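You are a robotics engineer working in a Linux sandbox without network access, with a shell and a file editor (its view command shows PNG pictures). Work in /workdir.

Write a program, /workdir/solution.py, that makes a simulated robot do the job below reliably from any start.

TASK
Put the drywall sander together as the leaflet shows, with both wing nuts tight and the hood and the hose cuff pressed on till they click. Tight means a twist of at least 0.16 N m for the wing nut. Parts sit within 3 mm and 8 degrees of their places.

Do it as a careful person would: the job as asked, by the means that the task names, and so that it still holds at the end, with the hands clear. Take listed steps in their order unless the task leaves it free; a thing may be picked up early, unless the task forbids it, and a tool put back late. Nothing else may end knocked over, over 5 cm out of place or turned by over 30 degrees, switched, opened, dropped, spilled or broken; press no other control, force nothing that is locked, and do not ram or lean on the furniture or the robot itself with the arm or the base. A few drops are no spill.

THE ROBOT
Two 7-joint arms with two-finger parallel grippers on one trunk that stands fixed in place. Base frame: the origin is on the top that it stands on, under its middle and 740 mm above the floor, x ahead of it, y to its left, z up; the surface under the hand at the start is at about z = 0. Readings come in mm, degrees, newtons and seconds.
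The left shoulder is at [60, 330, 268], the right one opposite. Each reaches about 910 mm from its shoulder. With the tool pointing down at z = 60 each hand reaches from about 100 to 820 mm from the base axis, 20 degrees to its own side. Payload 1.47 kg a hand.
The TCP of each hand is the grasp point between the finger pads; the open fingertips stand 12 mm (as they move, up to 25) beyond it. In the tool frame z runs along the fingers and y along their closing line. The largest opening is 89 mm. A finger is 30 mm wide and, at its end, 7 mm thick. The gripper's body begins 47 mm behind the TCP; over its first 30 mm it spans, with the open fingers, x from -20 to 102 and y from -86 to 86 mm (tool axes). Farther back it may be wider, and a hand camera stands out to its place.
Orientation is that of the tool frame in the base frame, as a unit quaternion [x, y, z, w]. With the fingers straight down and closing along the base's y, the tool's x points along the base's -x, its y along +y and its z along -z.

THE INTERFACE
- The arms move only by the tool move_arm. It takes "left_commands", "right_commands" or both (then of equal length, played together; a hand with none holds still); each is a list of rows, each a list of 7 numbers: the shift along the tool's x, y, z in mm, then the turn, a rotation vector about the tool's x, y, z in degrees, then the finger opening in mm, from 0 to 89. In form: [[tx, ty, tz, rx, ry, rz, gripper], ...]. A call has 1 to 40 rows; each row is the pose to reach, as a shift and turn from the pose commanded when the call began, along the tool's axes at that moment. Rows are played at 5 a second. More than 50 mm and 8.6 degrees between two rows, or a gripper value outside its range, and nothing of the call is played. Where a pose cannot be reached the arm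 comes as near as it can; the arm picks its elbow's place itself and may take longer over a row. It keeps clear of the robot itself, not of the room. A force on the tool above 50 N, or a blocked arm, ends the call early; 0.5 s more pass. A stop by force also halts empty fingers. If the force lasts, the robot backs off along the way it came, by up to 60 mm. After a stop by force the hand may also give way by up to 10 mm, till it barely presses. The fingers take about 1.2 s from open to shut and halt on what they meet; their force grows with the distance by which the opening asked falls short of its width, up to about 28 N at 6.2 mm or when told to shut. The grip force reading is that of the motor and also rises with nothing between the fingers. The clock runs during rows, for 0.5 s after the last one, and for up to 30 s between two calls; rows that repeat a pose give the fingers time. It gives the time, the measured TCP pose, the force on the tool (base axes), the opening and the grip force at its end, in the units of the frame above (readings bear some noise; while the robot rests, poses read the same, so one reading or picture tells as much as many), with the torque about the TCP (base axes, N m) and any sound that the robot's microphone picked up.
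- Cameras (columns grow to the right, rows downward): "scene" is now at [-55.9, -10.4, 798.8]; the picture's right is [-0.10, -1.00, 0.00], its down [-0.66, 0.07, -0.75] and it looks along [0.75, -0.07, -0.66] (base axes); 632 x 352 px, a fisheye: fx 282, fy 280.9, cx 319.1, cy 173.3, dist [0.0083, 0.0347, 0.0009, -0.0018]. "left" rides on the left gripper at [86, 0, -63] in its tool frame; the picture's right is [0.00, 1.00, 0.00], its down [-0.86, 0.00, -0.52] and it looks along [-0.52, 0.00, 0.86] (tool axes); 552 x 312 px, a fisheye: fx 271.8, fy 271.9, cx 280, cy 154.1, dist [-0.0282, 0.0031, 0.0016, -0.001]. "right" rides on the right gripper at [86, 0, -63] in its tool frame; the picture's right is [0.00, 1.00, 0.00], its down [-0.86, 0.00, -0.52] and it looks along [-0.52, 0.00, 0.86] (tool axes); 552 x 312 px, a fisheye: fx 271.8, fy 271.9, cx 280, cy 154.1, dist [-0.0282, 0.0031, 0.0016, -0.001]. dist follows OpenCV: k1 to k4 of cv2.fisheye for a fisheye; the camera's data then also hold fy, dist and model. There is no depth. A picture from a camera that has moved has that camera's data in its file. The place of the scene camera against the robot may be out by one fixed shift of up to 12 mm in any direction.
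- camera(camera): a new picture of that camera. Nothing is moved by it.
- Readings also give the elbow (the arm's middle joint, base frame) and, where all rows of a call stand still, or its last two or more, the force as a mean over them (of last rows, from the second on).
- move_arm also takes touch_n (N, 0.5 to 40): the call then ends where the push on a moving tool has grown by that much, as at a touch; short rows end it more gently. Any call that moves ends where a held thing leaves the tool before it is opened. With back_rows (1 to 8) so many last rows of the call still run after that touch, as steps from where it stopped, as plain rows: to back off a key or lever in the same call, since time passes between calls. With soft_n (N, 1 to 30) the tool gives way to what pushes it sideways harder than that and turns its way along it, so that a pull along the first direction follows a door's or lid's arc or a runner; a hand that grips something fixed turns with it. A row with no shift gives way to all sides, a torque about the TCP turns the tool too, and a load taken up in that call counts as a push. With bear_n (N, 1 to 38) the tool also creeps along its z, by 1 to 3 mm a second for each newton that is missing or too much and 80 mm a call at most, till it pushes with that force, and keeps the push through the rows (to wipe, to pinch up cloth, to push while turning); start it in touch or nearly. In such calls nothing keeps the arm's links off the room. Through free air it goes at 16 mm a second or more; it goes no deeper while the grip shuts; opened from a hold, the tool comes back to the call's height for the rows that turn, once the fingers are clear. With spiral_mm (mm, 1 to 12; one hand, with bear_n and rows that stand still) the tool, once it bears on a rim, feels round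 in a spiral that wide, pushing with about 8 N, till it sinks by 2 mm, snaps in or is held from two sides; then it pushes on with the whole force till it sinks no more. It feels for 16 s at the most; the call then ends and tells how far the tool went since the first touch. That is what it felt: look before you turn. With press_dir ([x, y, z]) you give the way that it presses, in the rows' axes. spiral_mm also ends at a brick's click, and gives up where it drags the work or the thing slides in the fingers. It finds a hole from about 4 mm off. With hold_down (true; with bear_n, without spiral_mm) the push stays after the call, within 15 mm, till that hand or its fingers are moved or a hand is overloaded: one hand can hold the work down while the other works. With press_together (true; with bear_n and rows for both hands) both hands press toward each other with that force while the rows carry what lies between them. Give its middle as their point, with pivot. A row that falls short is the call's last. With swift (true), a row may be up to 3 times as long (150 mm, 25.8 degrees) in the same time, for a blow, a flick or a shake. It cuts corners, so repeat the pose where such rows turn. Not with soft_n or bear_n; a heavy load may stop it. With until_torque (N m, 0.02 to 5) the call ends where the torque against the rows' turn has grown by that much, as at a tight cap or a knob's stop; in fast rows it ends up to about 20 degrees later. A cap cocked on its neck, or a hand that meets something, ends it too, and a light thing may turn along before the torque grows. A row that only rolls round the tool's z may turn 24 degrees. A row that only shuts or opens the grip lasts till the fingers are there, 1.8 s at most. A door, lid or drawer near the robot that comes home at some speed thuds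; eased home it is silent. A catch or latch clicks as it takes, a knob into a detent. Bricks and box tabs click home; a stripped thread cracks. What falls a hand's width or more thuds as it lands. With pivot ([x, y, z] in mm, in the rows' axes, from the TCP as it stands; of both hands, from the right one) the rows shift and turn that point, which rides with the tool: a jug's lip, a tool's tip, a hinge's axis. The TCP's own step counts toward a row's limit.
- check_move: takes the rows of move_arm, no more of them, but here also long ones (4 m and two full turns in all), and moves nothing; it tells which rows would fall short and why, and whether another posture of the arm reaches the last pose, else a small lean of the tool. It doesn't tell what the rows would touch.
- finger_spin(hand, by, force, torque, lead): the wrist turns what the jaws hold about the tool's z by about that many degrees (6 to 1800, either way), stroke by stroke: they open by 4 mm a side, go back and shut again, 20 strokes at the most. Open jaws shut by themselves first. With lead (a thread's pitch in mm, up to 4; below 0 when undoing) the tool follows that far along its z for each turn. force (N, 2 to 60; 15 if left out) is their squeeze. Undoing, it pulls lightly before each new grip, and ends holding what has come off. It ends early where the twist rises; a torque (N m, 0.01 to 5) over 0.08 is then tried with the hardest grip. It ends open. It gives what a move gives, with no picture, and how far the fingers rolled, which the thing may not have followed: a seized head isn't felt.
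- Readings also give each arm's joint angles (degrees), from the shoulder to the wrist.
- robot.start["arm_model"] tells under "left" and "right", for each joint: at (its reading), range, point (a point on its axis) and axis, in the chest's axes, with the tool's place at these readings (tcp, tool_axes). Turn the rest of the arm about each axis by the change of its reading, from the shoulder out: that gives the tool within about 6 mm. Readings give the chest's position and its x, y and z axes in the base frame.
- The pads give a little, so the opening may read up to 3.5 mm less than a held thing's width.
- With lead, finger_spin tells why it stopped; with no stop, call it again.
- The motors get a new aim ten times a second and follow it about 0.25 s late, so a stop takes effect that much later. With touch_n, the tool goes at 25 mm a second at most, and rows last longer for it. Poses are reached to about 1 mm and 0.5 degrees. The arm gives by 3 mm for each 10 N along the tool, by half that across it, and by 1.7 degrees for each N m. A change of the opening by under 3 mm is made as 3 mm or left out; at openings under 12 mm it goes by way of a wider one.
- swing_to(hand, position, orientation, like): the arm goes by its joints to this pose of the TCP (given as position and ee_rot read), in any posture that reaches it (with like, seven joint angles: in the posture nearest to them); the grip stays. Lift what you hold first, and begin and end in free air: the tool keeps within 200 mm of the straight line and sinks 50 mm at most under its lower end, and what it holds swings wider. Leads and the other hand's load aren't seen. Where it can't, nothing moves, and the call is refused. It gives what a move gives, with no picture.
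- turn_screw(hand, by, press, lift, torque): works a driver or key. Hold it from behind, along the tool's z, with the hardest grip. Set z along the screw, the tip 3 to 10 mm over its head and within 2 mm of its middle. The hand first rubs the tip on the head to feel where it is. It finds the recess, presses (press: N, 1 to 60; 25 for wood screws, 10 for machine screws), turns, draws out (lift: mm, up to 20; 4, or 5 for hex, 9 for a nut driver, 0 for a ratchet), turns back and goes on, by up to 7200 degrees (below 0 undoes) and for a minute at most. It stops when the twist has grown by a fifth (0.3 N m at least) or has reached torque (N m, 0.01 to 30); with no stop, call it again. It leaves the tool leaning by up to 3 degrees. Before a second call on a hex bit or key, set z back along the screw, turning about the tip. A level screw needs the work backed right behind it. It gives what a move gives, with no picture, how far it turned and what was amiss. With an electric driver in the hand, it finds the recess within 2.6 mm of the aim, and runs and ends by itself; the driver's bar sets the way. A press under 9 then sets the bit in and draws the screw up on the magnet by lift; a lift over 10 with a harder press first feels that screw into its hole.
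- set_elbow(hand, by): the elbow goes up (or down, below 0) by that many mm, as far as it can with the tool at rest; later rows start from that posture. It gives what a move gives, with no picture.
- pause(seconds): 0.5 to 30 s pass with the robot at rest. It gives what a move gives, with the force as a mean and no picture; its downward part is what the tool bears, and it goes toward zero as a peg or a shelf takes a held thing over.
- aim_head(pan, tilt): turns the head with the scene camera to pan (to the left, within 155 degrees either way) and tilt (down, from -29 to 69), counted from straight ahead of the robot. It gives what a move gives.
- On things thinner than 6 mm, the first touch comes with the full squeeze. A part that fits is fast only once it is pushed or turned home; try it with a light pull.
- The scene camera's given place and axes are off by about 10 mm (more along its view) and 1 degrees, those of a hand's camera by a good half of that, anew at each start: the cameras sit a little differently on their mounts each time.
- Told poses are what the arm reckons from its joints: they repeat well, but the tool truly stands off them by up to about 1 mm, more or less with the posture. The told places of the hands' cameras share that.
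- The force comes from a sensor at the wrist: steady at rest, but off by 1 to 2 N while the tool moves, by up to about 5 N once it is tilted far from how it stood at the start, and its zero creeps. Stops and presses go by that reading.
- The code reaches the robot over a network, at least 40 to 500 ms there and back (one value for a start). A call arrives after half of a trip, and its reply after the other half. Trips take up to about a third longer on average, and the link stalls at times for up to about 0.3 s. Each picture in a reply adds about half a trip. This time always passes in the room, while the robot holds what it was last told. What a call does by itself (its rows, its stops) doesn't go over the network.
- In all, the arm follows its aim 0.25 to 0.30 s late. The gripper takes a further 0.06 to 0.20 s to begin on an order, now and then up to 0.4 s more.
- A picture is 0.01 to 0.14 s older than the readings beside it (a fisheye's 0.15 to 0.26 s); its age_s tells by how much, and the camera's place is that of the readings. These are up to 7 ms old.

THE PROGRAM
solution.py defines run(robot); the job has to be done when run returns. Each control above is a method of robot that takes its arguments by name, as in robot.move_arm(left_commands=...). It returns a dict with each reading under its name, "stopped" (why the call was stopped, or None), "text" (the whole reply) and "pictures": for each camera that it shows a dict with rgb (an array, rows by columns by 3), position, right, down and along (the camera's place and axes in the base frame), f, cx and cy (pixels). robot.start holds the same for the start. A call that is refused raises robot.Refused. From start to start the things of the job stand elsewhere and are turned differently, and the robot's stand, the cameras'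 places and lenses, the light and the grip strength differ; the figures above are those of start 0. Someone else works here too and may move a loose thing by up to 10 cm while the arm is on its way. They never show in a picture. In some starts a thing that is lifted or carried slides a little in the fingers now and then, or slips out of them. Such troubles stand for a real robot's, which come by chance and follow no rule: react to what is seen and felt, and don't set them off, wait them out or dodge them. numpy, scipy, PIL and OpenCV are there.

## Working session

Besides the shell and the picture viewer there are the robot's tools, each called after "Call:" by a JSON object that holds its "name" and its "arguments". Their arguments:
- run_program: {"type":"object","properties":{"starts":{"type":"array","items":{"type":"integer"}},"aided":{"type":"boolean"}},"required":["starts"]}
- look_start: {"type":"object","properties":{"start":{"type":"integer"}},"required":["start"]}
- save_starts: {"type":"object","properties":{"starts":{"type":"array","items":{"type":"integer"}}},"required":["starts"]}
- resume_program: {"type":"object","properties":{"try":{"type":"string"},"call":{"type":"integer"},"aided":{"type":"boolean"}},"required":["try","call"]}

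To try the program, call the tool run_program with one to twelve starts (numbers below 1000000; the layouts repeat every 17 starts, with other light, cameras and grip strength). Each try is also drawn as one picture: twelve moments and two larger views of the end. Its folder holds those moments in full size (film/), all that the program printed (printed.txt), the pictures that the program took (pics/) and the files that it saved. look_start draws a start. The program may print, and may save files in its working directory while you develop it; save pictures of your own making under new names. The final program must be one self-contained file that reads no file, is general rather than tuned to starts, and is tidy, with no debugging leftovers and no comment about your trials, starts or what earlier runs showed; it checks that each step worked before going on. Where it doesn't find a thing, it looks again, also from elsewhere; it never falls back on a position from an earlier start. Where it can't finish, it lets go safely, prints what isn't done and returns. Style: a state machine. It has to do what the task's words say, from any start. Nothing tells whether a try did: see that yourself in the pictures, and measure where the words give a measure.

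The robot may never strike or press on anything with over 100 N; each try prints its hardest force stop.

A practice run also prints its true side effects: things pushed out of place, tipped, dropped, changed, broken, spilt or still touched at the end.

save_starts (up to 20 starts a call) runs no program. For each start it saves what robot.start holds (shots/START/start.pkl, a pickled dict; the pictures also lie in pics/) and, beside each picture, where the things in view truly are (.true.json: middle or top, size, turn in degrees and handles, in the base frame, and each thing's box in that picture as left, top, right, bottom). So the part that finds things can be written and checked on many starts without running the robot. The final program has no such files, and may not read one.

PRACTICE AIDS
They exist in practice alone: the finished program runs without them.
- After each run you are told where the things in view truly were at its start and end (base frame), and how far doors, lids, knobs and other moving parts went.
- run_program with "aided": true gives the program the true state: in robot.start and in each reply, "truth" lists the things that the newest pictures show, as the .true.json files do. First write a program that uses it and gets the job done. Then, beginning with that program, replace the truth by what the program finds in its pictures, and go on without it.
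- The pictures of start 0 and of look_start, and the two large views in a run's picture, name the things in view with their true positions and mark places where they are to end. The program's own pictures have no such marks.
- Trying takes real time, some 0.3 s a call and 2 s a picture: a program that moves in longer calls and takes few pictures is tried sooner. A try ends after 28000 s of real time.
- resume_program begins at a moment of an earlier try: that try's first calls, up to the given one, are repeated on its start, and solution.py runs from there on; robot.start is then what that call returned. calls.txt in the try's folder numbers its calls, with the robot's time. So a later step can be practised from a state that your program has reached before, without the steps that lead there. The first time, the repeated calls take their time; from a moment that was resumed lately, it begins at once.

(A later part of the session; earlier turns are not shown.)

```bash
cd /workdir && ls runs | tail -14 && grep -n "" runs/048_start33/log.txt | sed -n '1,400p' | cut -c1-220 | grep -v "lower\|feel\|weigh" | sed -n '25,140p'
```

```text
047_start7
047_start8
048_start16
048_start17
048_start26
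048_start29
048_start31
048_start33
048_start41
048_start42
048_start47
048_start49
048_start50
048_start8
29:[206s c19 #145]   confirm 0.50 [-35.5 -38.7   7.9]
30:[206s c19 #145] !! pick: the clamp bar has been moved
31:[206s c19 #145] RECOVER
32:[209s c19 #146] plan r seats 2 w 26/42 lean 0 tool [ 0.   0.  27.4] room 2.5 0s
33:[219s c20 #159] SEEK [ 300.5 -121.7   11.1] ['clamp bar [ 256.3 -180.1   11. ] yaw 92.2 tilt 0 err [ 0.3 -1.1 -0. ] true yaw -88.0 tilt 0']
34:[224s c21 #165] measured r clamp bar [ 256.9 -180.2   11. ] yaw 92.1 tilt 0 err [ 0.9 -1.2  0. ] true yaw -88.0 tilt 0 match 0.98
35:[224s c21 #165] plan l seats 2 w 26/42 lean 0 tool [ 0.   0.  27.4] room 2.5 0s
36:[251s c23 #178] measured l clamp bar [ 256.7 -180.1   11.1] yaw 92.3 tilt 0 err [ 0.7 -1.1  0.1] true yaw -88.0 tilt 0 match 0.98
37:[251s c23 #178] plan l seats 2 w 26/42 lean 0 tool [ 0.   0.  27.4] room 2.5 0s
38:[251s c23 #178] PICK
39:[257s c23 #184] plate l plate [221.5 119.1  17. ] yaw 68.3 tilt 0 err [ 1.5  0.1 -0. ] true yaw 68.0 tilt 0 match 0.53
40:[259s c23 #185]     grip 42 -> 42.0 z 208.4 208.2 F [-0.7  0.6 -0.7]
41:[264s c23 #188]   confirm 0.99 [ 0.5 -0.2 -0.1]
43:[269s c23 #190]     grip 16 -> 26.0 z 33.6 33.7 F [-0.4  0.3 -0.1]
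44:[270s c23 #191]   take width 26.0
45:[270s c23 #191] FIT
47:[283s c23 #199]   ledge -0.4
68:[362s c24 #256]   inserted, depth 17.8
69:[365s c28 #258] plan r places 4 w 21/37 lean 18 tool [-22.2   0.2  10.5] [317.   31.7   7.5] tilt 90 room 2.5 4s
70:[379s c28 #262]    blocked: the right arm has no posture for that pose [ -82.1  -10.1    1.9  115.1    0.3   74.9 -103.7] [ 105.8 -167.2  100.4] [  6.5 -15.    0. ] -157
71:[379s c28 #262]    blocked: no clear way for the right arm [ -82.1  -10.1    1.9  115.1    0.3   74.9 -103.7] [127.4 -94.8 100.4] [-13.6  -9.    0. ] 123
72:[379s c28 #262]    blocked: the right arm has no posture for that pose [ -82.1  -10.1    1.9  115.1    0.3   74.9 -103.7] [ 173.4 -201.1  100.4] [15.9  3.8 -0. ] -77
73:[400s c29 #274] measured r wing nut [ 158.9 -143.5   13.5] yaw 169.8 tilt 95 err [ 0.9 -0.5  0.5] true yaw 6.0 tilt 90 match 0.79
74:[400s c43 #274] plan l places 4 w 21/28 lean 5 tool [-19.   -3.8  10.4] [ 217.  -156.7   13.5] tilt 90 room 0.8 14s
75:[444s c44 #287] measured l wing nut [ 159.6 -143.9   13.5] yaw -178.2 tilt 91 err [ 1.6 -0.9  0.5] true yaw 6.0 tilt 90 match 0.87
76:[444s c48 #287] plan l places 4 w 21/37 lean 1 tool [-20.    2.4  10.5] [ 220.  -140.7   13.7] tilt 91 room 2.5 4s
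77:[444s c48 #287] PICK
78:[451s c48 #288]     grip 37 -> 37.6 z 114.0 114.0 F [-0.2  1.  -1.2]
79:[452s c48 #291]   confirm 0.64 [ 0.9  0.  -0. ]
81:[459s c48 #294]     grip 11 -> 20.4 z 31.9 32.4 F [-0.7  0.3  0.7]
82:[460s c48 #295]   take width 20.4
83:[460s c48 #295] RESTAGE
85:[475s c50 #308] measured l wing nut [ 224.9 -150.7   13.5] yaw -165.6 tilt 96 err [ 0.9 -0.7  0.5] true yaw 34.0 tilt 90 match 0.75
86:[475s c53 #308] plan l places 4 w 21/37 lean 6 tool [-18.7  -5.2  10.4] [ 259.9 -171.4   13.5] tilt 90 room 2.5 4s
87:[475s c53 #308] PICK
88:[481s c53 #309]     grip 37 -> 37.2 z 113.0 112.9 F [-0.5  1.2 -1. ]
89:[485s c53 #312]   confirm 0.92 [-1.4 -0.5 -0. ]
91:[492s c53 #315]     grip 11 -> 21.2 z 33.4 33.6 F [-0.6  1.6 -0.5]
92:[494s c53 #316]   take width 21.2
93:[494s c53 #316] RESTAGE
95:[510s c54 #329] measured l wing nut [ 250.3 -169.9   13.4] yaw -69.1 tilt 90 err [ 0.3 -0.9  0.4] true yaw 110.0 tilt 90 match 0.71
96:[510s c57 #329] plan l places 4 w 38/54 lean 0 tool [-16.3   5.2  15.9] [ 204.3 -148.2    9.3] tilt 26 room 2.5 2s
97:[510s c57 #329] PICK
98:[515s c57 #330]     grip 54 -> 54.0 z 112.7 112.6 F [-0.9  1.2 -0.7]
99:[520s c57 #333]   confirm 0.67 [ 1.8  0.2 -0. ]
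101:[527s c57 #336]     grip 28 -> 37.2 z 31.6 32.0 F [-0.3  1.1 -0.3]
102:[528s c57 #337]   take width 37.2
103:[528s c57 #337] RESTAGE
105:[545s c58 #350] measured l wing nut [ 205.3 -145.7   16.5] yaw 47.8 tilt 0 err [ 1.3 -0.7 -0.5] true yaw 48.0 tilt 0 match 0.69
106:[545s c60 #350] plan l seats 5 w 3/19 lean 0 tool [ 0.  0. 39.] room 2.5 2s
107:[545s c60 #350] PICK
108:[553s c60 #356] plate l plate [221.9 118.6  17. ] yaw 68.3 tilt 0 err [ 1.9 -0.4  0. ] true yaw 68.0 tilt 0 match 0.60
109:[555s c60 #357]     grip 19 -> 19.2 z 207.8 207.7 F [ 0.   1.2 -0.7]
110:[560s c60 #363]   confirm 0.64 [-0.7 -0.1 -0. ]
112:[565s c60 #365]     grip -7 -> 3.6 z 45.0 44.9 F [-0.5  1.2 -0.8]
113:[566s c60 #366]   take width 3.6
114:[566s c60 #366] FIT
116:[577s c60 #371]   ledge -0.6
135:[606s c60 #389]   inserted, depth 4.1
136:[606s c60 #389] SCREW
137:[771s c61 #464]   screwed 5.98
138:[771s c61 #464]   twists [-0.02, -0.01, -0.02, -0.01, -0.01, -0.01, -0.01, -0.02, -0.01, -0.01, -0.01, -0.02, -0.05, 0.13, 0.15, 0.25, 0.24, 0.38]
139:[774s c63 #466] plan none wing nut 3s
140:[785s c64 #470]    blocked: the right arm has no posture for that pose [ -77.8  -10.2   -2.   115.1   -0.5   74.9 -119.7] [ 119.9 -193.    85.6] [-27.9  -5.    0. ] 100
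141:[798s c65 #481] measured r wing nut [ 130.5 -267.4    8.9] yaw -55.5 tilt 82 err [-0.5 -1.4 -0.1] true yaw 129.0 tilt 80 match 0.72
142:[798s c67 #481] plan none wing nut 2s
143:[798s c67 #481] MAKE_ROOM
144:[828s c67 #494]        [ 362.3 -189.4   31.1] [-0.3  2.  -0.5] stopped in row 16 (left hand): the force on the tool changed by as much as was asked; the commanded pose now lies on the row's line, as far along as the 
146:[832s c67 #496]        [ 402.4 -188.    33.1] [-1.   1.7 -0.5] None
147:[834s c67 #498]   slid rim [40.   1.2  0. ]
148:[850s c69 #507]    check: (row 21: the arm would meet the robot's body; short by 21.0 mm and 7.0 degrees; another posture of the arm reaches the last pose)
149:[856s c69 #509]    REFUSED swing_to it found no way there; nothing moved [-15. -81.  -6. 153.   6. 106.  36.]
150:[856s c69 #510]    check: (row 2: the arm would meet the robot's body; short by 10.0 mm and 3.0 degrees; another posture of the arm reaches the last pose)
151:[856s c69 #511]    check: (row 1: the arm would meet the robot's body; short by 10.0 mm and 3.0 degrees; another posture of the arm reaches the last pose)
152:[856s c69 #512]    check: (row 1: the arm would meet the robot's body; short by 10.0 mm and 3.0 degrees; another posture of the arm reaches the last pose)
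153:[856s c69 #513]    check: (row 1: the arm would meet the robot's body; short by 10.0 mm and 3.0 degrees; another posture of the arm reaches the last pose)
154:[856s c69 #514]    check: (row 1: the arm would meet the robot's body; short by 10.0 mm and 3.0 degrees; another posture of the arm reaches the last pose)
155:[897s c77 #549] surveyed; missing [] boards 2
156:[897s c79 #549] plan l places 4 w 31/47 lean 60 tool [-18.1  -0.   22.5] [ 266.9 -181.7   13.5] tilt 85 room 2.5 3s
157:[897s c80 #549]    blocked: the left arm has no posture for that pose [-58.2 -52.8   9.7 151.5  11.2  60.2  -9.8] [ 112.2 -195.6   80.3] [-27.4  -7.3   0. ] 105
158:[922s c81 #557]    blocked: the left arm has no posture for that pose [ 33.3  22.1  40.  135.4 -44.4   2.2  17.2] [  68.6 -187.1   80.4] [-28.2   2.4   0. ] 85
159:[924s c82 #560] measured l wing nut [ 132.3 -268.8    7.4] yaw -75.9 tilt 91 err [-0.7 -1.8  0.4] true yaw 107.0 tilt 90 match 0.88
160:[924s c86 #560] plan l places 4 w 32/48 lean 48 tool [-21.9  -1.   19.3] [ 268.9 -183.5   13.5] tilt 91 room 2.5 4s
161:[924s c86 #560] PICK
162:[930s c86 #561]     grip 48 -> 47.6 z 80.6 80.5 F [-0.5  1.8 -1.7]
163:[930s c86 #562]    check: (row 12: the arm would meet the robot's body; short by 6.0 mm and 0.0 degrees; another posture of the arm reaches the last pose)
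164:[935s c86 #567]    check: (row 5: the arm would meet the robot's body; short by 6.0 mm and 0.0 degrees; another posture of the arm reaches the last pose)
165:[935s c86 #568]    check: (row 4: the arm would meet the robot's body; short by 6.0 mm and 0.0 degrees; another posture of the arm reaches the last pose)
166:[935s c86 #569]    check: (row 4: the arm would meet the robot's body; short by 6.0 mm and 0.0 degrees; another posture of the arm reaches the last pose)
167:[935s c87 #570]    check: (row 6: the arm would meet the robot's body; short by 6.0 mm and 0.0 degrees; another posture of the arm reaches the last pose)
168:[935s c87 #571]    check: (row 20: the arm would meet the robot's body; short by 6.0 mm and 0.0 degrees; another posture of the arm reaches the last pose)
169:[935s c88 #572]    check: (row 12: the arm would meet the robot's body; short by 6.0 mm and 0.0 degrees; another posture of the arm reaches the last pose)
170:[935s c88 #573]    check: (row 26: the arm would meet the robot's body; short by 6.0 mm and 0.0 degrees; another posture of the arm reaches the last pose)
171:[935s c89 #574]    check: (row 24: the arm would meet the robot's body; short by 6.0 mm and 0.0 degrees; another posture of the arm reaches the last pose)
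172:[935s c89 #575]    check: (row 33: the arm would meet the robot's body; short by 6.0 mm and 0.0 degrees; another posture of the arm reaches the last pose)
173:[935s c90 #576]    check: (row 26: the arm would meet the robot's body; short by 6.0 mm and 0.0 degrees; another posture of the arm reaches the last pose)
174:[935s c91 #576]    blocked: no clear way for the left arm [-13.6  41.7  82.3 140.3   2.1   5.9 -64.9] [ 139.7 -262.    73.8] [-42.2  23.    0. ] 61
175:[935s c91 #576] !! pick: no clear way for the left arm
176:[935s c91 #576] RECOVER
177:[935s c94 #576] plan none wing nut 3s
178:[955s c95 #580]    blocked: the right arm has no posture for that pose [-79.9 -10.2   0.  115.1  -0.1  75.1  -5.6] [ 111.7 -196.1   80.1] [-27.3  -7.7   0. ] 106
179:[968s c96 #590] measured r wing nut [ 132.3 -268.1    7.4] yaw -75.9 tilt 91 err [-0.7 -1.1  0.4] true yaw 107.0 tilt 90 match 0.88
180:[968s c100 #590] plan r places 4 w 32/48 lean 36 tool [-21.9  -2.   18.4] [ 319.  -158.6   13.5] tilt 91 room 0.8 4s
181:[968s c100 #590] PICK
182:[975s c100 #591]     grip 48 -> 48.0 z 79.6 79.6 F [-0.7 -0.2  0.2]
183:[975s c100 #592]    check: (row 20: the arm would meet the robot's body; short by 3.0 mm and 5.0 degrees; another posture of the arm reaches the last pose)
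184:[980s c100 #596]    check: (row 2: the arm would meet the robot's body; short by 3.0 mm and 4.0 degrees; another posture of the arm reaches the last pose)
185:[980s c100 #597]    check: (row 1: the arm would meet the robot's body; short by 3.0 mm and 5.0 degrees; another posture of the arm reaches the last pose)
186:[980s c100 #598]    check: (row 1: the arm would meet the robot's body; short by 3.0 mm and 5.0 degrees; another posture of the arm reaches the last pose)
187:[980s c100 #599]    check: (row 7: the arm would meet the robot's body; short by 7.0 mm and 0.0 degrees; another posture of the arm reaches the last pose)
188:[980s c100 #600]    check: (row 17: the arm would meet the robot's body; short by 7.0 mm and 0.0 degrees; another posture of the arm reaches the last pose)
189:[980s c101 #601]    check: (row 13: the arm would meet the robot's body; short by 7.0 mm and 0.0 degrees; another posture of the arm reaches the last pose)
190:[980s c101 #602]    check: (row 23: the arm would meet the robot's body; short by 7.0 mm and 0.0 degrees; another posture of the arm reaches the last pose)
191:[980s c101 #603]    check: (row 23: the arm would meet the robot's body; short by 7.0 mm and 0.0 degrees; another posture of the arm reaches the last pose)
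192:[980s c102 #604]    check: (row 36: the arm would meet the robot's body; short by 7.0 mm and 0.0 degrees; another posture of the arm reaches the last pose)
193:[985s c102 #608]    check: (row 35: the arm would meet the robot's body; short by 8.0 mm and 0.0 degrees; another posture of the arm reaches the last pose)
```

```bash
cd /workdir && cat src/30_arms.py
```

```text
# ---------------------------------------------------------------- the arms

PAD_HALF_WIDTH = 15.0
WIDE_OPEN = 89.0
HOVER = 45.0
TRAVEL_HEIGHT = 160.0
JOINT_RESERVE = (0, 0, 0, 0, 0, 0, 12)
PARKED = np.array([-80.0, -10, 0, 115, 0, 75, 0])
BASE_GUARD = np.array([12.0, 0, 85, 89])
CAMERA_ON_TOOL = pose(np.array([[0, 1, 0], [-0.857, 0, -0.515], [-0.515, 0, 0.857]]).T, (86, 0, -63))


def tip_length(opening):
    """How far the fingertips stand beyond the TCP; their links swing on an arc."""
    return np.sqrt(55.0 ** 2 - (35.5 - (WIDE_OPEN - opening) / 2) ** 2) - 30.0


def finger_solids(opening):
    tip, inner = tip_length(opening), opening / 2
    solids = []
    for side in (-1, 1):
        solids.append(box(both(PAD_HALF_WIDTH), side * np.array([inner, inner + 7]), (tip - 38, tip)))
        solids.append(box(both(10), side * np.array([inner + 7, inner + 14]), (tip - 55, tip - 11)))
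        solids.append(box(both(13), side * np.array([inner + 2, inner + 24]), (tip - 70, tip - 38)))
    return solids


def finger_balls(opening):
    """The fingers as balls (x, y, z, radius) in the tool frame."""
    tip, inner = tip_length(opening), opening / 2
    balls = []
    for side in (-1, 1):
        pad = itertools.product(np.linspace(-14, 14, 8), (1, 6), (1, 5, 10, 18, 27, 36))
        balls += [(x, side * (inner + y), tip - z, 1) for x, y, z in pad]
        back = itertools.product((-6, 0, 6), (15, 24, 33, 42))
        balls += [(x, side * (inner + 10), tip - z, 4.5) for x, z in back]
        balls += [(0, side * (inner + y), tip - z, 14) for y, z in ((10, 48), (22, 58))]
        balls += [(0, side * (56 + inner / 3), -z, 14) for z in (48, 66)]
    return np.array(balls, float)


def finger_ends(opening):
    """The corners of the fingertips, as balls of no size."""
    across = [side * (opening / 2 + out) for side in both(1) for out in (0, 7)]
    return np.array(list(itertools.product(both(PAD_HALF_WIDTH), across, [tip_length(opening)], [0])))


HAND_BALLS = np.array(
    [(0, y, -z, r) for y in (-32, 0, 32) for z, r in ((68, 24), (92, 28))]
    + [(0, y, -z, 35) for y in both(15) for z in (115, 140)]
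    + [(0, 0, -z, 41) for z in (170, 200, 230, 255)]
    + [(86, y, -z, 19) for y in both(8) for z in (66, 80)]
    + [(62, 0, -92, 12), (42, 0, -104, 12)]
    + [(-38, y, -z, 22) for y in both(12) for z in (96, 112)], float)


POSTURE_SEEDS = ([(swivel, 0, 60) for swivel in (0, 40, -40, 80, -80)] + [(0, twist, 60) for twist in both(80)]
                 + [(0, twist, -40) for twist in both(60)])


class Chain:
    """Kinematics of one arm, for many postures at once."""

    def __init__(self, model, chest):
        self.rest = np.array(model["at"], float)
        self.low, self.high = np.array(model["range"], float).T + np.outer((1, -1), JOINT_RESERVE)
        self.points = apply(chest, model["point"])
        axes = np.array(model["axis"]) @ chest[:3, :3].T
        self.axes = axes / np.linalg.norm(axes, axis=1, keepdims=True)
        self.cross = np.array([np.cross(np.eye(3), axis) for axis in self.axes])
        turn = Rotation.from_matrix(np.array(model["tool_axes"]).T).as_matrix()
        self.tool = chest @ pose(turn, model["tcp"])
        self.shoulder = self.points[0]

    def forward(self, joints):
        """Tool poses, and a point on each joint's axis with its direction."""
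        angles = np.radians(joints - self.rest)[..., None, None]
        turns = np.eye(3) + np.sin(angles) * self.cross + (1 - np.cos(angles)) * (self.cross @ self.cross)
        steps = np.tile(np.eye(4), (len(joints), 7, 1, 1))
        steps[..., :3, :3] = turns
        steps[..., :3, 3] = self.points - (turns @ self.points[..., None])[..., 0]
        for i in range(1, 7):
            steps[:, i] = steps[:, i - 1] @ steps[:, i]
        points = (steps[..., :3, :3] @ self.points[..., None])[..., 0] + steps[..., :3, 3]
        axes = (steps[..., :3, :3] @ self.axes[..., None])[..., 0]
        return steps[:, 6] @ self.tool, points, axes

    def jacobian(self, tool, points, axes):
        lever = (tool[:, None, :3, 3] - points) / 1000
        return np.concatenate([np.cross(axes, lever), axes], -1).transpose(0, 2, 1)

    def step(self, joints, goals, damping=1e-6):
        """The least change of the joints towards the goals, as the arm itself makes it."""
        tool, points, axes = self.forward(joints)
        turn = Rotation.from_matrix(goals[..., :3, :3] @ tool[:, :3, :3].transpose(0, 2, 1))
        error = np.hstack([(goals[..., :3, 3] - tool[:, :3, 3]) / 1000, turn.as_rotvec()])
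        J = self.jacobian(tool, points, axes)
        weights = np.linalg.solve(J @ J.transpose(0, 2, 1) + damping * np.eye(6), error[..., None])
        change = np.degrees(J.transpose(0, 2, 1) @ weights)[..., 0]
        change *= 25 / np.maximum(np.abs(change).max(1, keepdims=True), 25)
        return joints + change, np.linalg.norm(error, axis=1)

    def follow(self, joints, path):
        """Postures along a tool path (steps x starts x 7), NaN from where it is lost."""
        postures, lost = [], np.zeros(len(joints), bool)
        for goal in path:
            before = joints
            for _ in range(4):
                joints, error = self.step(joints, goal)
            lost |= (error > 1e-3) | (np.abs(joints - before).max(1) > 24)
            postures.append(np.where(lost[:, None], np.nan, joints))
        return np.array(postures)

    def solve(self, goals):
        """Several postures for each tool pose (goals x tries x 7), NaN where none was found."""
        signs = np.sign(self.forward(np.array([[0, 0, 0, 180.0, 0, 0, 0]]))[2][0, :, 2])
        seeds = []
        for goal in goals:
            bearing = heading(goal[:3, 3] - 240 * goal[:3, 2] - self.shoulder)
            seeds += [[signs[0] * (bearing - swivel), -10, signs[2] * swivel, 130, twist, wrist, 0]
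                      for swivel, twist, wrist in POSTURE_SEEDS]
        joints = np.array(seeds, float)
        goals = np.repeat(goals, len(joints) // len(goals), 0)
        left = self.forward(joints)[0][:, :3, :3].transpose(0, 2, 1) @ goals[:, :3, :3]
        roll = np.arctan2(left[:, 1, 0] - left[:, 0, 1], left[:, 0, 0] + left[:, 1, 1])
        joints[:, 6] = np.degrees(roll) * np.sign(self.axes[6] @ self.tool[:3, 2])
        for damping in np.geomspace(1e-2, 1e-5, 24):
            joints, error = self.step(joints, goals, damping)
            joints[:, 6] = wrap(joints[:, 6])
            joints[:, :6] = np.clip(joints[:, :6], self.low[:6] + 9, self.high[:6] - 9)
        joints[error > 1e-3] = np.nan
        return joints.reshape(-1, len(POSTURE_SEEDS), 7)

    def balls(self, points, axes):
        """Upper arm and forearm as balls (postures x balls x 4)."""
        shoulder, top, elbow, wrist = points[:, 1], points[:, 2], points[:, 3], points[:, 4]
        bend = wrist + axes[:, 4] * np.sum((elbow - wrist) * axes[:, 4], -1, keepdims=True)
        beside = -np.sign(self.shoulder[1]) * axes
        balls = [(shoulder + t * (top - shoulder) + out * beside[:, 1], r)
                 for t, out, r in ((-0.05, 85, 42), (-0.1, 0, 70), (0.3, 25, 72), (0.6, 0, 55), (0.85, 0, 55))]
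        balls += [(elbow + out * beside[:, 3], 58) for out in both(35)]
        balls += [(bend + t * (wrist - bend) + out * beside[:, 3], r)
                  for t, out, r in ((0.15, -25, 64), (0.35, 0, 50), (0.55, 0, 48))]
        balls += [(bend + t * (wrist - bend) + out * beside[:, 5], r)
                  for t, out, r in ((0.76, -25, 54), (1, -35, 50), (1, 30, 50))]
        return np.stack([np.c_[centre, np.full(len(centre), r)] for centre, r in balls], 1)


def ball_gap(a, b):
    """Least distance between two sets of balls, for each posture."""
    apart = np.linalg.norm(a[:, :, None, :3] - b[:, None, :, :3], axis=-1)
    return (apart - a[:, :, None, 3] - b[:, None, :, 3]).min((1, 2))


def placed_balls(poses, balls):
    centres = apply(np.asarray(poses), balls[:, :3])
    return np.concatenate([centres, np.broadcast_to(balls[:, 3:], centres.shape[:-1] + (1,))], -1)


def lifts(*tools):
    """The ways to leave tool poses: straight up, and backwards too where one of them leans far."""
    return (raised, backed) if max(tool[2, 2] for tool in tools) > -0.9 else (raised,)


class Arm:
    """One arm: its readings, its moves, and the planning of its ways."""

    def __init__(self, cell, name):
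        self.cell, self.name = cell, name
        start = cell.reading
        chest = pose(np.array(start["chest axes"]).T, start["chest position"])
        self.chain = Chain(start["arm_model"][name], chest)
        self.commanded = self.tool
        self.opening = WIDE_OPEN if self.width > WIDE_OPEN - 2 else self.width
        self.mount = np.eye(4)
        self.calibrated = False
        self.load = None
        self.side = np.sign(self.chain.shoulder[1])
        self.parking_place = self.chain.forward(PARKED[None])[0][0, :3, 3]

    def read(self, key):
        return np.array(self.cell.reading[f"{self.name}_{key}"], float)

    @property
    def tool(self):
        return pose(Rotation.from_quat(self.read("ee_rot")).as_matrix(), self.read("position"))

    @property
    def width(self):
        return float(self.read("grip_width"))

    @property
    def joints(self):
        return self.read("joint angles")

    @property
    def other(self):
        return next(arm for arm in self.cell.arms if arm is not self)

    def rows(self, path):
        """Tool poses as rows, their turn vectors running on past a half turn."""
        back, rows, turn = inverse(self.commanded), [], np.zeros(3)
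        for step in (back @ goal for goal in path):
            short = turn_vector(step)
            long = short - 360 * short / max(np.linalg.norm(short), 1e-9)
            turn = min(short, long, key=lambda way: np.linalg.norm(way - turn))
            rows.append([*map(float, step[:3, 3]), *map(float, turn), float(self.opening)])
        return rows

    def play(self, path, pressing=False, **options):
        """Plays tool poses as rows, in as few calls as will do; tells why it stopped, if it did.

        The arm's small standing error is taken up as it goes, unless it is meant to give under a push.
        """
        path = list(path)
        while path:
            rows = list(itertools.takewhile(lambda row: np.linalg.norm(row[3:6]) < 200, self.rows(path[:40])))
            reply = self.cell.call("move_arm", **{f"{self.name}_commands": rows}, **options)
            goal, path = path[len(rows) - 1], path[len(rows):]
            distance, angle = gap(goal, self.tool)
            if pressing and not reply["stopped"]:
                self.commanded = goal
            elif reply["stopped"] or distance > 2.5 or angle > 1.5:
                self.commanded = self.tool
            else:
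                drift = inverse(goal) @ self.tool
                self.commanded = goal @ shift(*0.3 * drift[:3, 3]) @ spin(*0.3 * turn_vector(drift))
            if reply["stopped"]:
                return reply["stopped"]
        return None

    def move(self, goal, step=40.0, rest=0, **options):
        return self.play(tool_line(self.commanded, goal, step=step) + [goal] * rest, **options)

    def feel(self, goal, force, slow=12.0):
        """Moves straight to a pose, the last stretch slowly, till it touches; tells whether it did."""
        way = goal[:3, 3] - self.commanded[:3, 3]
        length = max(np.linalg.norm(way), 1e-6)
        slow = min(slow, length)
        marks = np.r_[np.linspace(length, slow, int(np.ceil((length - slow) / 8)) + 1)[1:],
                      np.linspace(slow, 0, min(int(slow / (1.2 if force < 20 else 0.6)), 28) + 2)[1:], 0]
        if self.play([shift(*-way * mark / length) @ goal for mark in marks], pressing=True, touch_n=force):
            return True
        short = (goal - self.tool)[:3, 3] @ way / length
        if short > 1.5:
            self.play([shift(*-way * short / length) @ goal], pressing=True)
        return short > 1.5

    def grip(self, opening):
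        opening = float(np.clip(opening, 0, WIDE_OPEN))
        if opening != self.opening:
            self.opening = opening
            self.play([self.commanded])
        return self.width

    def picture(self):
        return Picture(self.cell.call("camera", camera=self.name)["pictures"][self.name], self)

    def body(self, joints):
        """The whole arm as balls."""
        tool, points, axes = self.chain.forward(joints[None])
        fingers = np.array([(0, y, -10, 36) for y in both(28)], float)
        hand = placed_balls(tool, np.vstack([HAND_BALLS, fingers]))
        return np.concatenate([self.chain.balls(points, axes), hand], 1)

    def ease(self, postures, shared=True, agile=True):
        """How much room each posture has, to limits, to the robot and to the room; above 0 will do.

        shared: the other arm counts where it stands, not where it parks.
        """
        shape = postures.shape[:-1]
        postures = postures.reshape(-1, 7)
        ease = np.full(len(postures), -1e3)
        found = ~np.isnan(postures[:, 0])
        if found.any():
            joints = postures[found]
            tool, points, axes = self.chain.forward(joints)
            links, hand = self.chain.balls(points, axes), placed_balls(tool, HAND_BALLS)
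            outer = np.concatenate([links[:, -3:], hand], 1)
            margins = [np.minimum(joints - self.chain.low, self.chain.high - joints).min(1) - 4,
                       ball_gap(outer, links[:, :5]) - 5,
                       self.cell.room.clearance(links[:, 3:]) - 12]
            if agile:
                agility = np.linalg.svd(self.chain.jacobian(tool, points, axes), compute_uv=False)[:, -1]
                margins.append((agility - 0.035) * 500)
            neighbour = self.other.body(self.other.joints if shared or self.other.is_parked() else PARKED)
            margins.append(ball_gap(np.concatenate([links, hand], 1), neighbour) - 10)
            for arm in self.cell.arms:
                pads = apply(tool, [(0, y, 0) for y in both(20)]) - arm.chain.shoulder * (1, 1, 0) - BASE_GUARD[:3]
                pads[..., 2] = np.maximum(pads[..., 2], 0)
                margins.append(2 * (np.linalg.norm(pads, axis=-1).min(1) - BASE_GUARD[3]))
            ease[found] = np.min(margins, 0)
        return ease.reshape(shape)

    def comfort(self, postures, shared=True):
        """Above 0 for a posture that will do: 1 where it is roomy and plain, less where cramped or twisted."""
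        ease = self.ease(postures, shared)
        twist = np.nan_to_num(np.abs(postures[..., [2, 4]]).sum(-1))
        return np.clip(ease / 25, 0, 1) / (1 + (twist / 150) ** 2)

    def reaches(self, goals, shared=False):
        """The comfort of the best posture for each tool pose."""
        return self.comfort(self.chain.solve(np.array(goals)), shared).max(1) if len(goals) else np.zeros(0)

    def room_for_hand(self, tools, opening=None):
        """Clearance of the hand and what it holds at each of these poses."""
        balls = [HAND_BALLS, finger_balls(self.opening if opening is None else opening)[::3]]
        if self.load:
            balls.append(placed_balls(self.load.in_hand, self.load.part.shape.balls))
        return self.cell.room.clearance(placed_balls(tools, np.vstack(balls)))

    def upright(self, T, scatter=0.0):
        """A fingers-down pose near T, at a handy distance from the shoulder."""
        x, y, yaw = scatter * self.cell.dice.normal(size=3)
        out = np.array([max(T[0, 3] + x, 280), T[1, 3] + y]) - self.chain.shoulder[:2]
        at = self.chain.shoulder[:2] + out * np.clip(np.linalg.norm(out), 300, 600) / np.linalg.norm(out)
        return tool_pose((*at, max(T[2, 3], TRAVEL_HEIGHT)), tool_angles(T)[1] + yaw)

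    def routes(self, goal):
        """Tool paths to the goal: plain ones first, then detours by way of upright poses."""
        start = self.commanded
        ways = [(height, None) for height in (0, TRAVEL_HEIGHT)] + [(TRAVEL_HEIGHT, 0), (260, None), (260, 0)]
        ways += [(TRAVEL_HEIGHT, 40), (260, 40)] * 2
        for (height, scatter), lift in itertools.product(ways, lifts(start, goal)):
            out, back = [start, lift(start, height)], [lift(goal, height), goal]
            if scatter is not None:
                out.append(self.upright(out[-1], scatter))
                back.insert(0, self.upright(back[0], scatter))
            yaw = wrap(tool_angles(back[0])[1] - tool_angles(out[-1])[1])
            for winding in (0, -360 * np.sign(yaw)):
                yield polyline(start, out[1:]) + tool_line(out[-1], back[0], winding) + polyline(back[0], back[1:])

    def postures(self, goal, then=(), shared=True):
        """Plainly reached postures at a pose from which the poses `then` can follow, the best first."""
        postures = self.chain.solve(goal[None])[0]
        postures = postures[self.ease(postures, shared) > 0]
        if not len(postures):
            return postures, np.zeros(0)
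        plain = np.zeros(len(postures), bool)
        for lift in lifts(goal):
            if not plain.any():
                above = lift(goal, TRAVEL_HEIGHT)
                out = self.chain.follow(postures, [goal] + polyline(goal, [above, self.upright(above)]))
                out[..., 6] = np.clip(out[..., 6], -150, 150)
                plain = (self.ease(out, shared).min(0) > 0) & (np.abs(out[-1, :, 4]) < 75) & (out[-1, :, 5] > 0)
        comfort = plain * self.comfort(self.chain.follow(postures, [goal] + polyline(goal, then)), shared).min(0)
        best = [i for i in np.argsort(-comfort) if comfort[i] > 0]
        return postures[best], comfort[best]

    def can_descend(self, goal):
        return self.postures(shift(z=HOVER) @ goal, [goal], shared=False)[1].max(initial=0) > 0.08

    def travel(self, goal, then=(), rest=0):
        """Goes to a pose in free air, in a posture from which the poses `then` can follow."""
        onward = polyline(goal, then)
        ends, comfort = self.postures(goal, then)
        if not len(ends):
            raise Blocked(f"the {self.name} arm has no posture for that pose")
        for _ in range(3):
            slack = min(0.0, self.ease(self.joints[None])[0] - 3)
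            for path in filter(self.is_clear, self.routes(goal)):
                if self.runs_well(path, onward, 0.5 * comfort[0], slack):
                    return self.finish(path, rest)
                index, hops = self.junction(path, ends[comfort > 0.6 * comfort[0]], slack)
                if hops and self.allows(path[:index + 1]):
                    self.finish(path[:index + 1])
                    self.swivel(hops)
                    if self.runs_well(path[index:], onward, 0.25 * comfort[0], slack):
                        return self.finish(path[index:], rest)
                    break
            else:
                break
        raise Blocked(f"no clear way for the {self.name} arm")

    def is_clear(self, path):
        """Whether hand and load have room along a path: as much as at its ends, and more between them."""
        tools = np.array([self.commanded, *path])
        room = self.room_for_hand(tools)
        away = np.linalg.norm(tools[:, None, :3, 3] - tools[[0, -1], :3, 3], axis=-1)
        return np.all(room > np.minimum((np.minimum(room[[0, -1]], 20) - 3 + 0.2 * away).min(1), 30))

    def runs_well(self, path, onward, comfort, slack):
        along = self.chain.follow(self.joints[None], path + onward)[:, 0]
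        return (self.comfort(along[len(path) - 1:]).min() > comfort and self.ease(along).min() > slack
                and self.allows(path + onward))

    def junction(self, path, ends, slack):
        """Where on a path the elbow can swing over into a posture that arrives well, and the postures between."""
        out = self.chain.follow(self.joints[None], path)
        back = self.chain.follow(ends, path[::-1])[::-1]
        usable = ((np.minimum.accumulate(self.ease(out)) > slack) & (self.room_for_hand(np.array(path)) > 30)[:, None]
                  & (np.minimum.accumulate(self.ease(back)[::-1])[::-1] > 0))
        change = np.where(usable, np.abs(out - back).max(-1), np.inf)
        index, end = np.unravel_index(change.argmin(), change.shape)
        if not 5 < change[index, end] < 150:
            return 0, []
        return index, self.hops(out[index, 0], back[index, end], path[index], slack)

    def hops(self, start, end, tool, slack):
        """Postures that lead from one posture at a tool pose to another, if there is room for them."""
        between = np.linspace(start, end, 3 * int(np.abs(end - start).max() / 30 + 1) + 1)
        for _ in range(6):
            between, error = self.chain.step(between, tool)
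        smooth = error.max() < 1e-3 and np.abs(np.diff(between, axis=0)).max() < 20
        return list(between[3::3]) if smooth and self.ease(between, agile=False).min() > slack else []

    def swivel(self, postures):
        """Swings the arm through postures that leave the tool where it is."""
        tool = self.commanded
        for joints in postures:
            try:
                reply = self.cell.call(
                    "swing_to", hand=self.name, position=tool[:3, 3].tolist(), like=joints.tolist(),
                    orientation=Rotation.from_matrix(tool[:3, :3]).as_quat().tolist())
            except self.cell.robot.Refused:
                return
            self.commanded = self.tool
            if reply["stopped"]:
                raise Setback(f"the {self.name} arm was stopped: {reply['stopped']}")

    def finish(self, path, rest=0):
        stopped = self.play(path + path[-1:] * rest)
        if stopped or gap(self.tool, path[-1])[0] > 6:
            raise Setback(f"the {self.name} arm did not arrive: {stopped or 'it fell short'}")

    def allows(self, path):
        """Asks the robot whether the arm can follow this path from where it stands."""
        picks = np.unique(np.linspace(0, len(path) - 1, 40).round().astype(int))
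        reply = self.cell.robot.check_move(**{f"{self.name}_commands": self.rows([path[i] for i in picks])})
        return "fall short" not in reply["text"]

    def travel_to_any(self, goals, rest=0):
        """Goes to the first of these poses that can be reached."""
        goals = [T for T, room in zip(goals, self.room_for_hand(np.array(goals))) if room > 15]
        tries = 0
        for batch in range(0, len(goals), 8):
            for goal, comfort in zip(goals[batch:], self.reaches(goals[batch:batch + 8], shared=True)):
                if comfort > 0.2 and tries < 10:
                    tries += 1
                    with contextlib.suppress(Blocked):
                        return self.travel(goal, rest=rest)
        raise Blocked(f"the {self.name} arm reaches none of the poses asked")

    def draw_back(self):
        """Takes a hand that has little room straight towards its shoulder."""
        if self.room_for_hand(self.commanded[None])[0] < 20:
            inward = (self.chain.shoulder - self.commanded[:3, 3]) * (1, 1, 0)
            self.move(shift(*100 * inward / np.linalg.norm(inward)) @ self.commanded)

    def is_parked(self):
        return np.linalg.norm(self.read("position") - self.parking_place) < 40

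    def park(self):
        """Turns the arm away to its own side, and swings its shoulder out of the other arm's way."""
        if not self.is_parked():
            postures = np.array([np.r_[PARKED[:6], roll] for roll in np.clip(self.joints[6], (-120, -60, 0), (120, 60, 0))])
            tools = self.chain.forward(postures)[0]
            self.travel_to_any(list(tools))
            posture = postures[np.argmin([gap(tool, self.tool)[1] for tool in tools])]
            if np.abs(posture - self.joints).max() > 6:
                self.swivel(self.hops(self.joints, posture, self.tool, 0))


class Cell:
    """The robot, its last readings, and what is known of the room."""

    def __init__(self, robot):
        self.robot, self.reading = robot, dict(robot.start)
        self.dice = np.random.default_rng(0)
        self.arms = [Arm(self, "left"), Arm(self, "right")]
        self.room = Room([arm.chain.shoulder for arm in self.arms])
        self.clicks = 0

    def call(self, name, **arguments):
        reply = getattr(self.robot, name)(**arguments)
        self.reading.update(reply)
        self.clicks += sum(line.startswith("heard") and ("snap" in line or "click" in line)
                           for line in reply["text"].splitlines())
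        return reply
```

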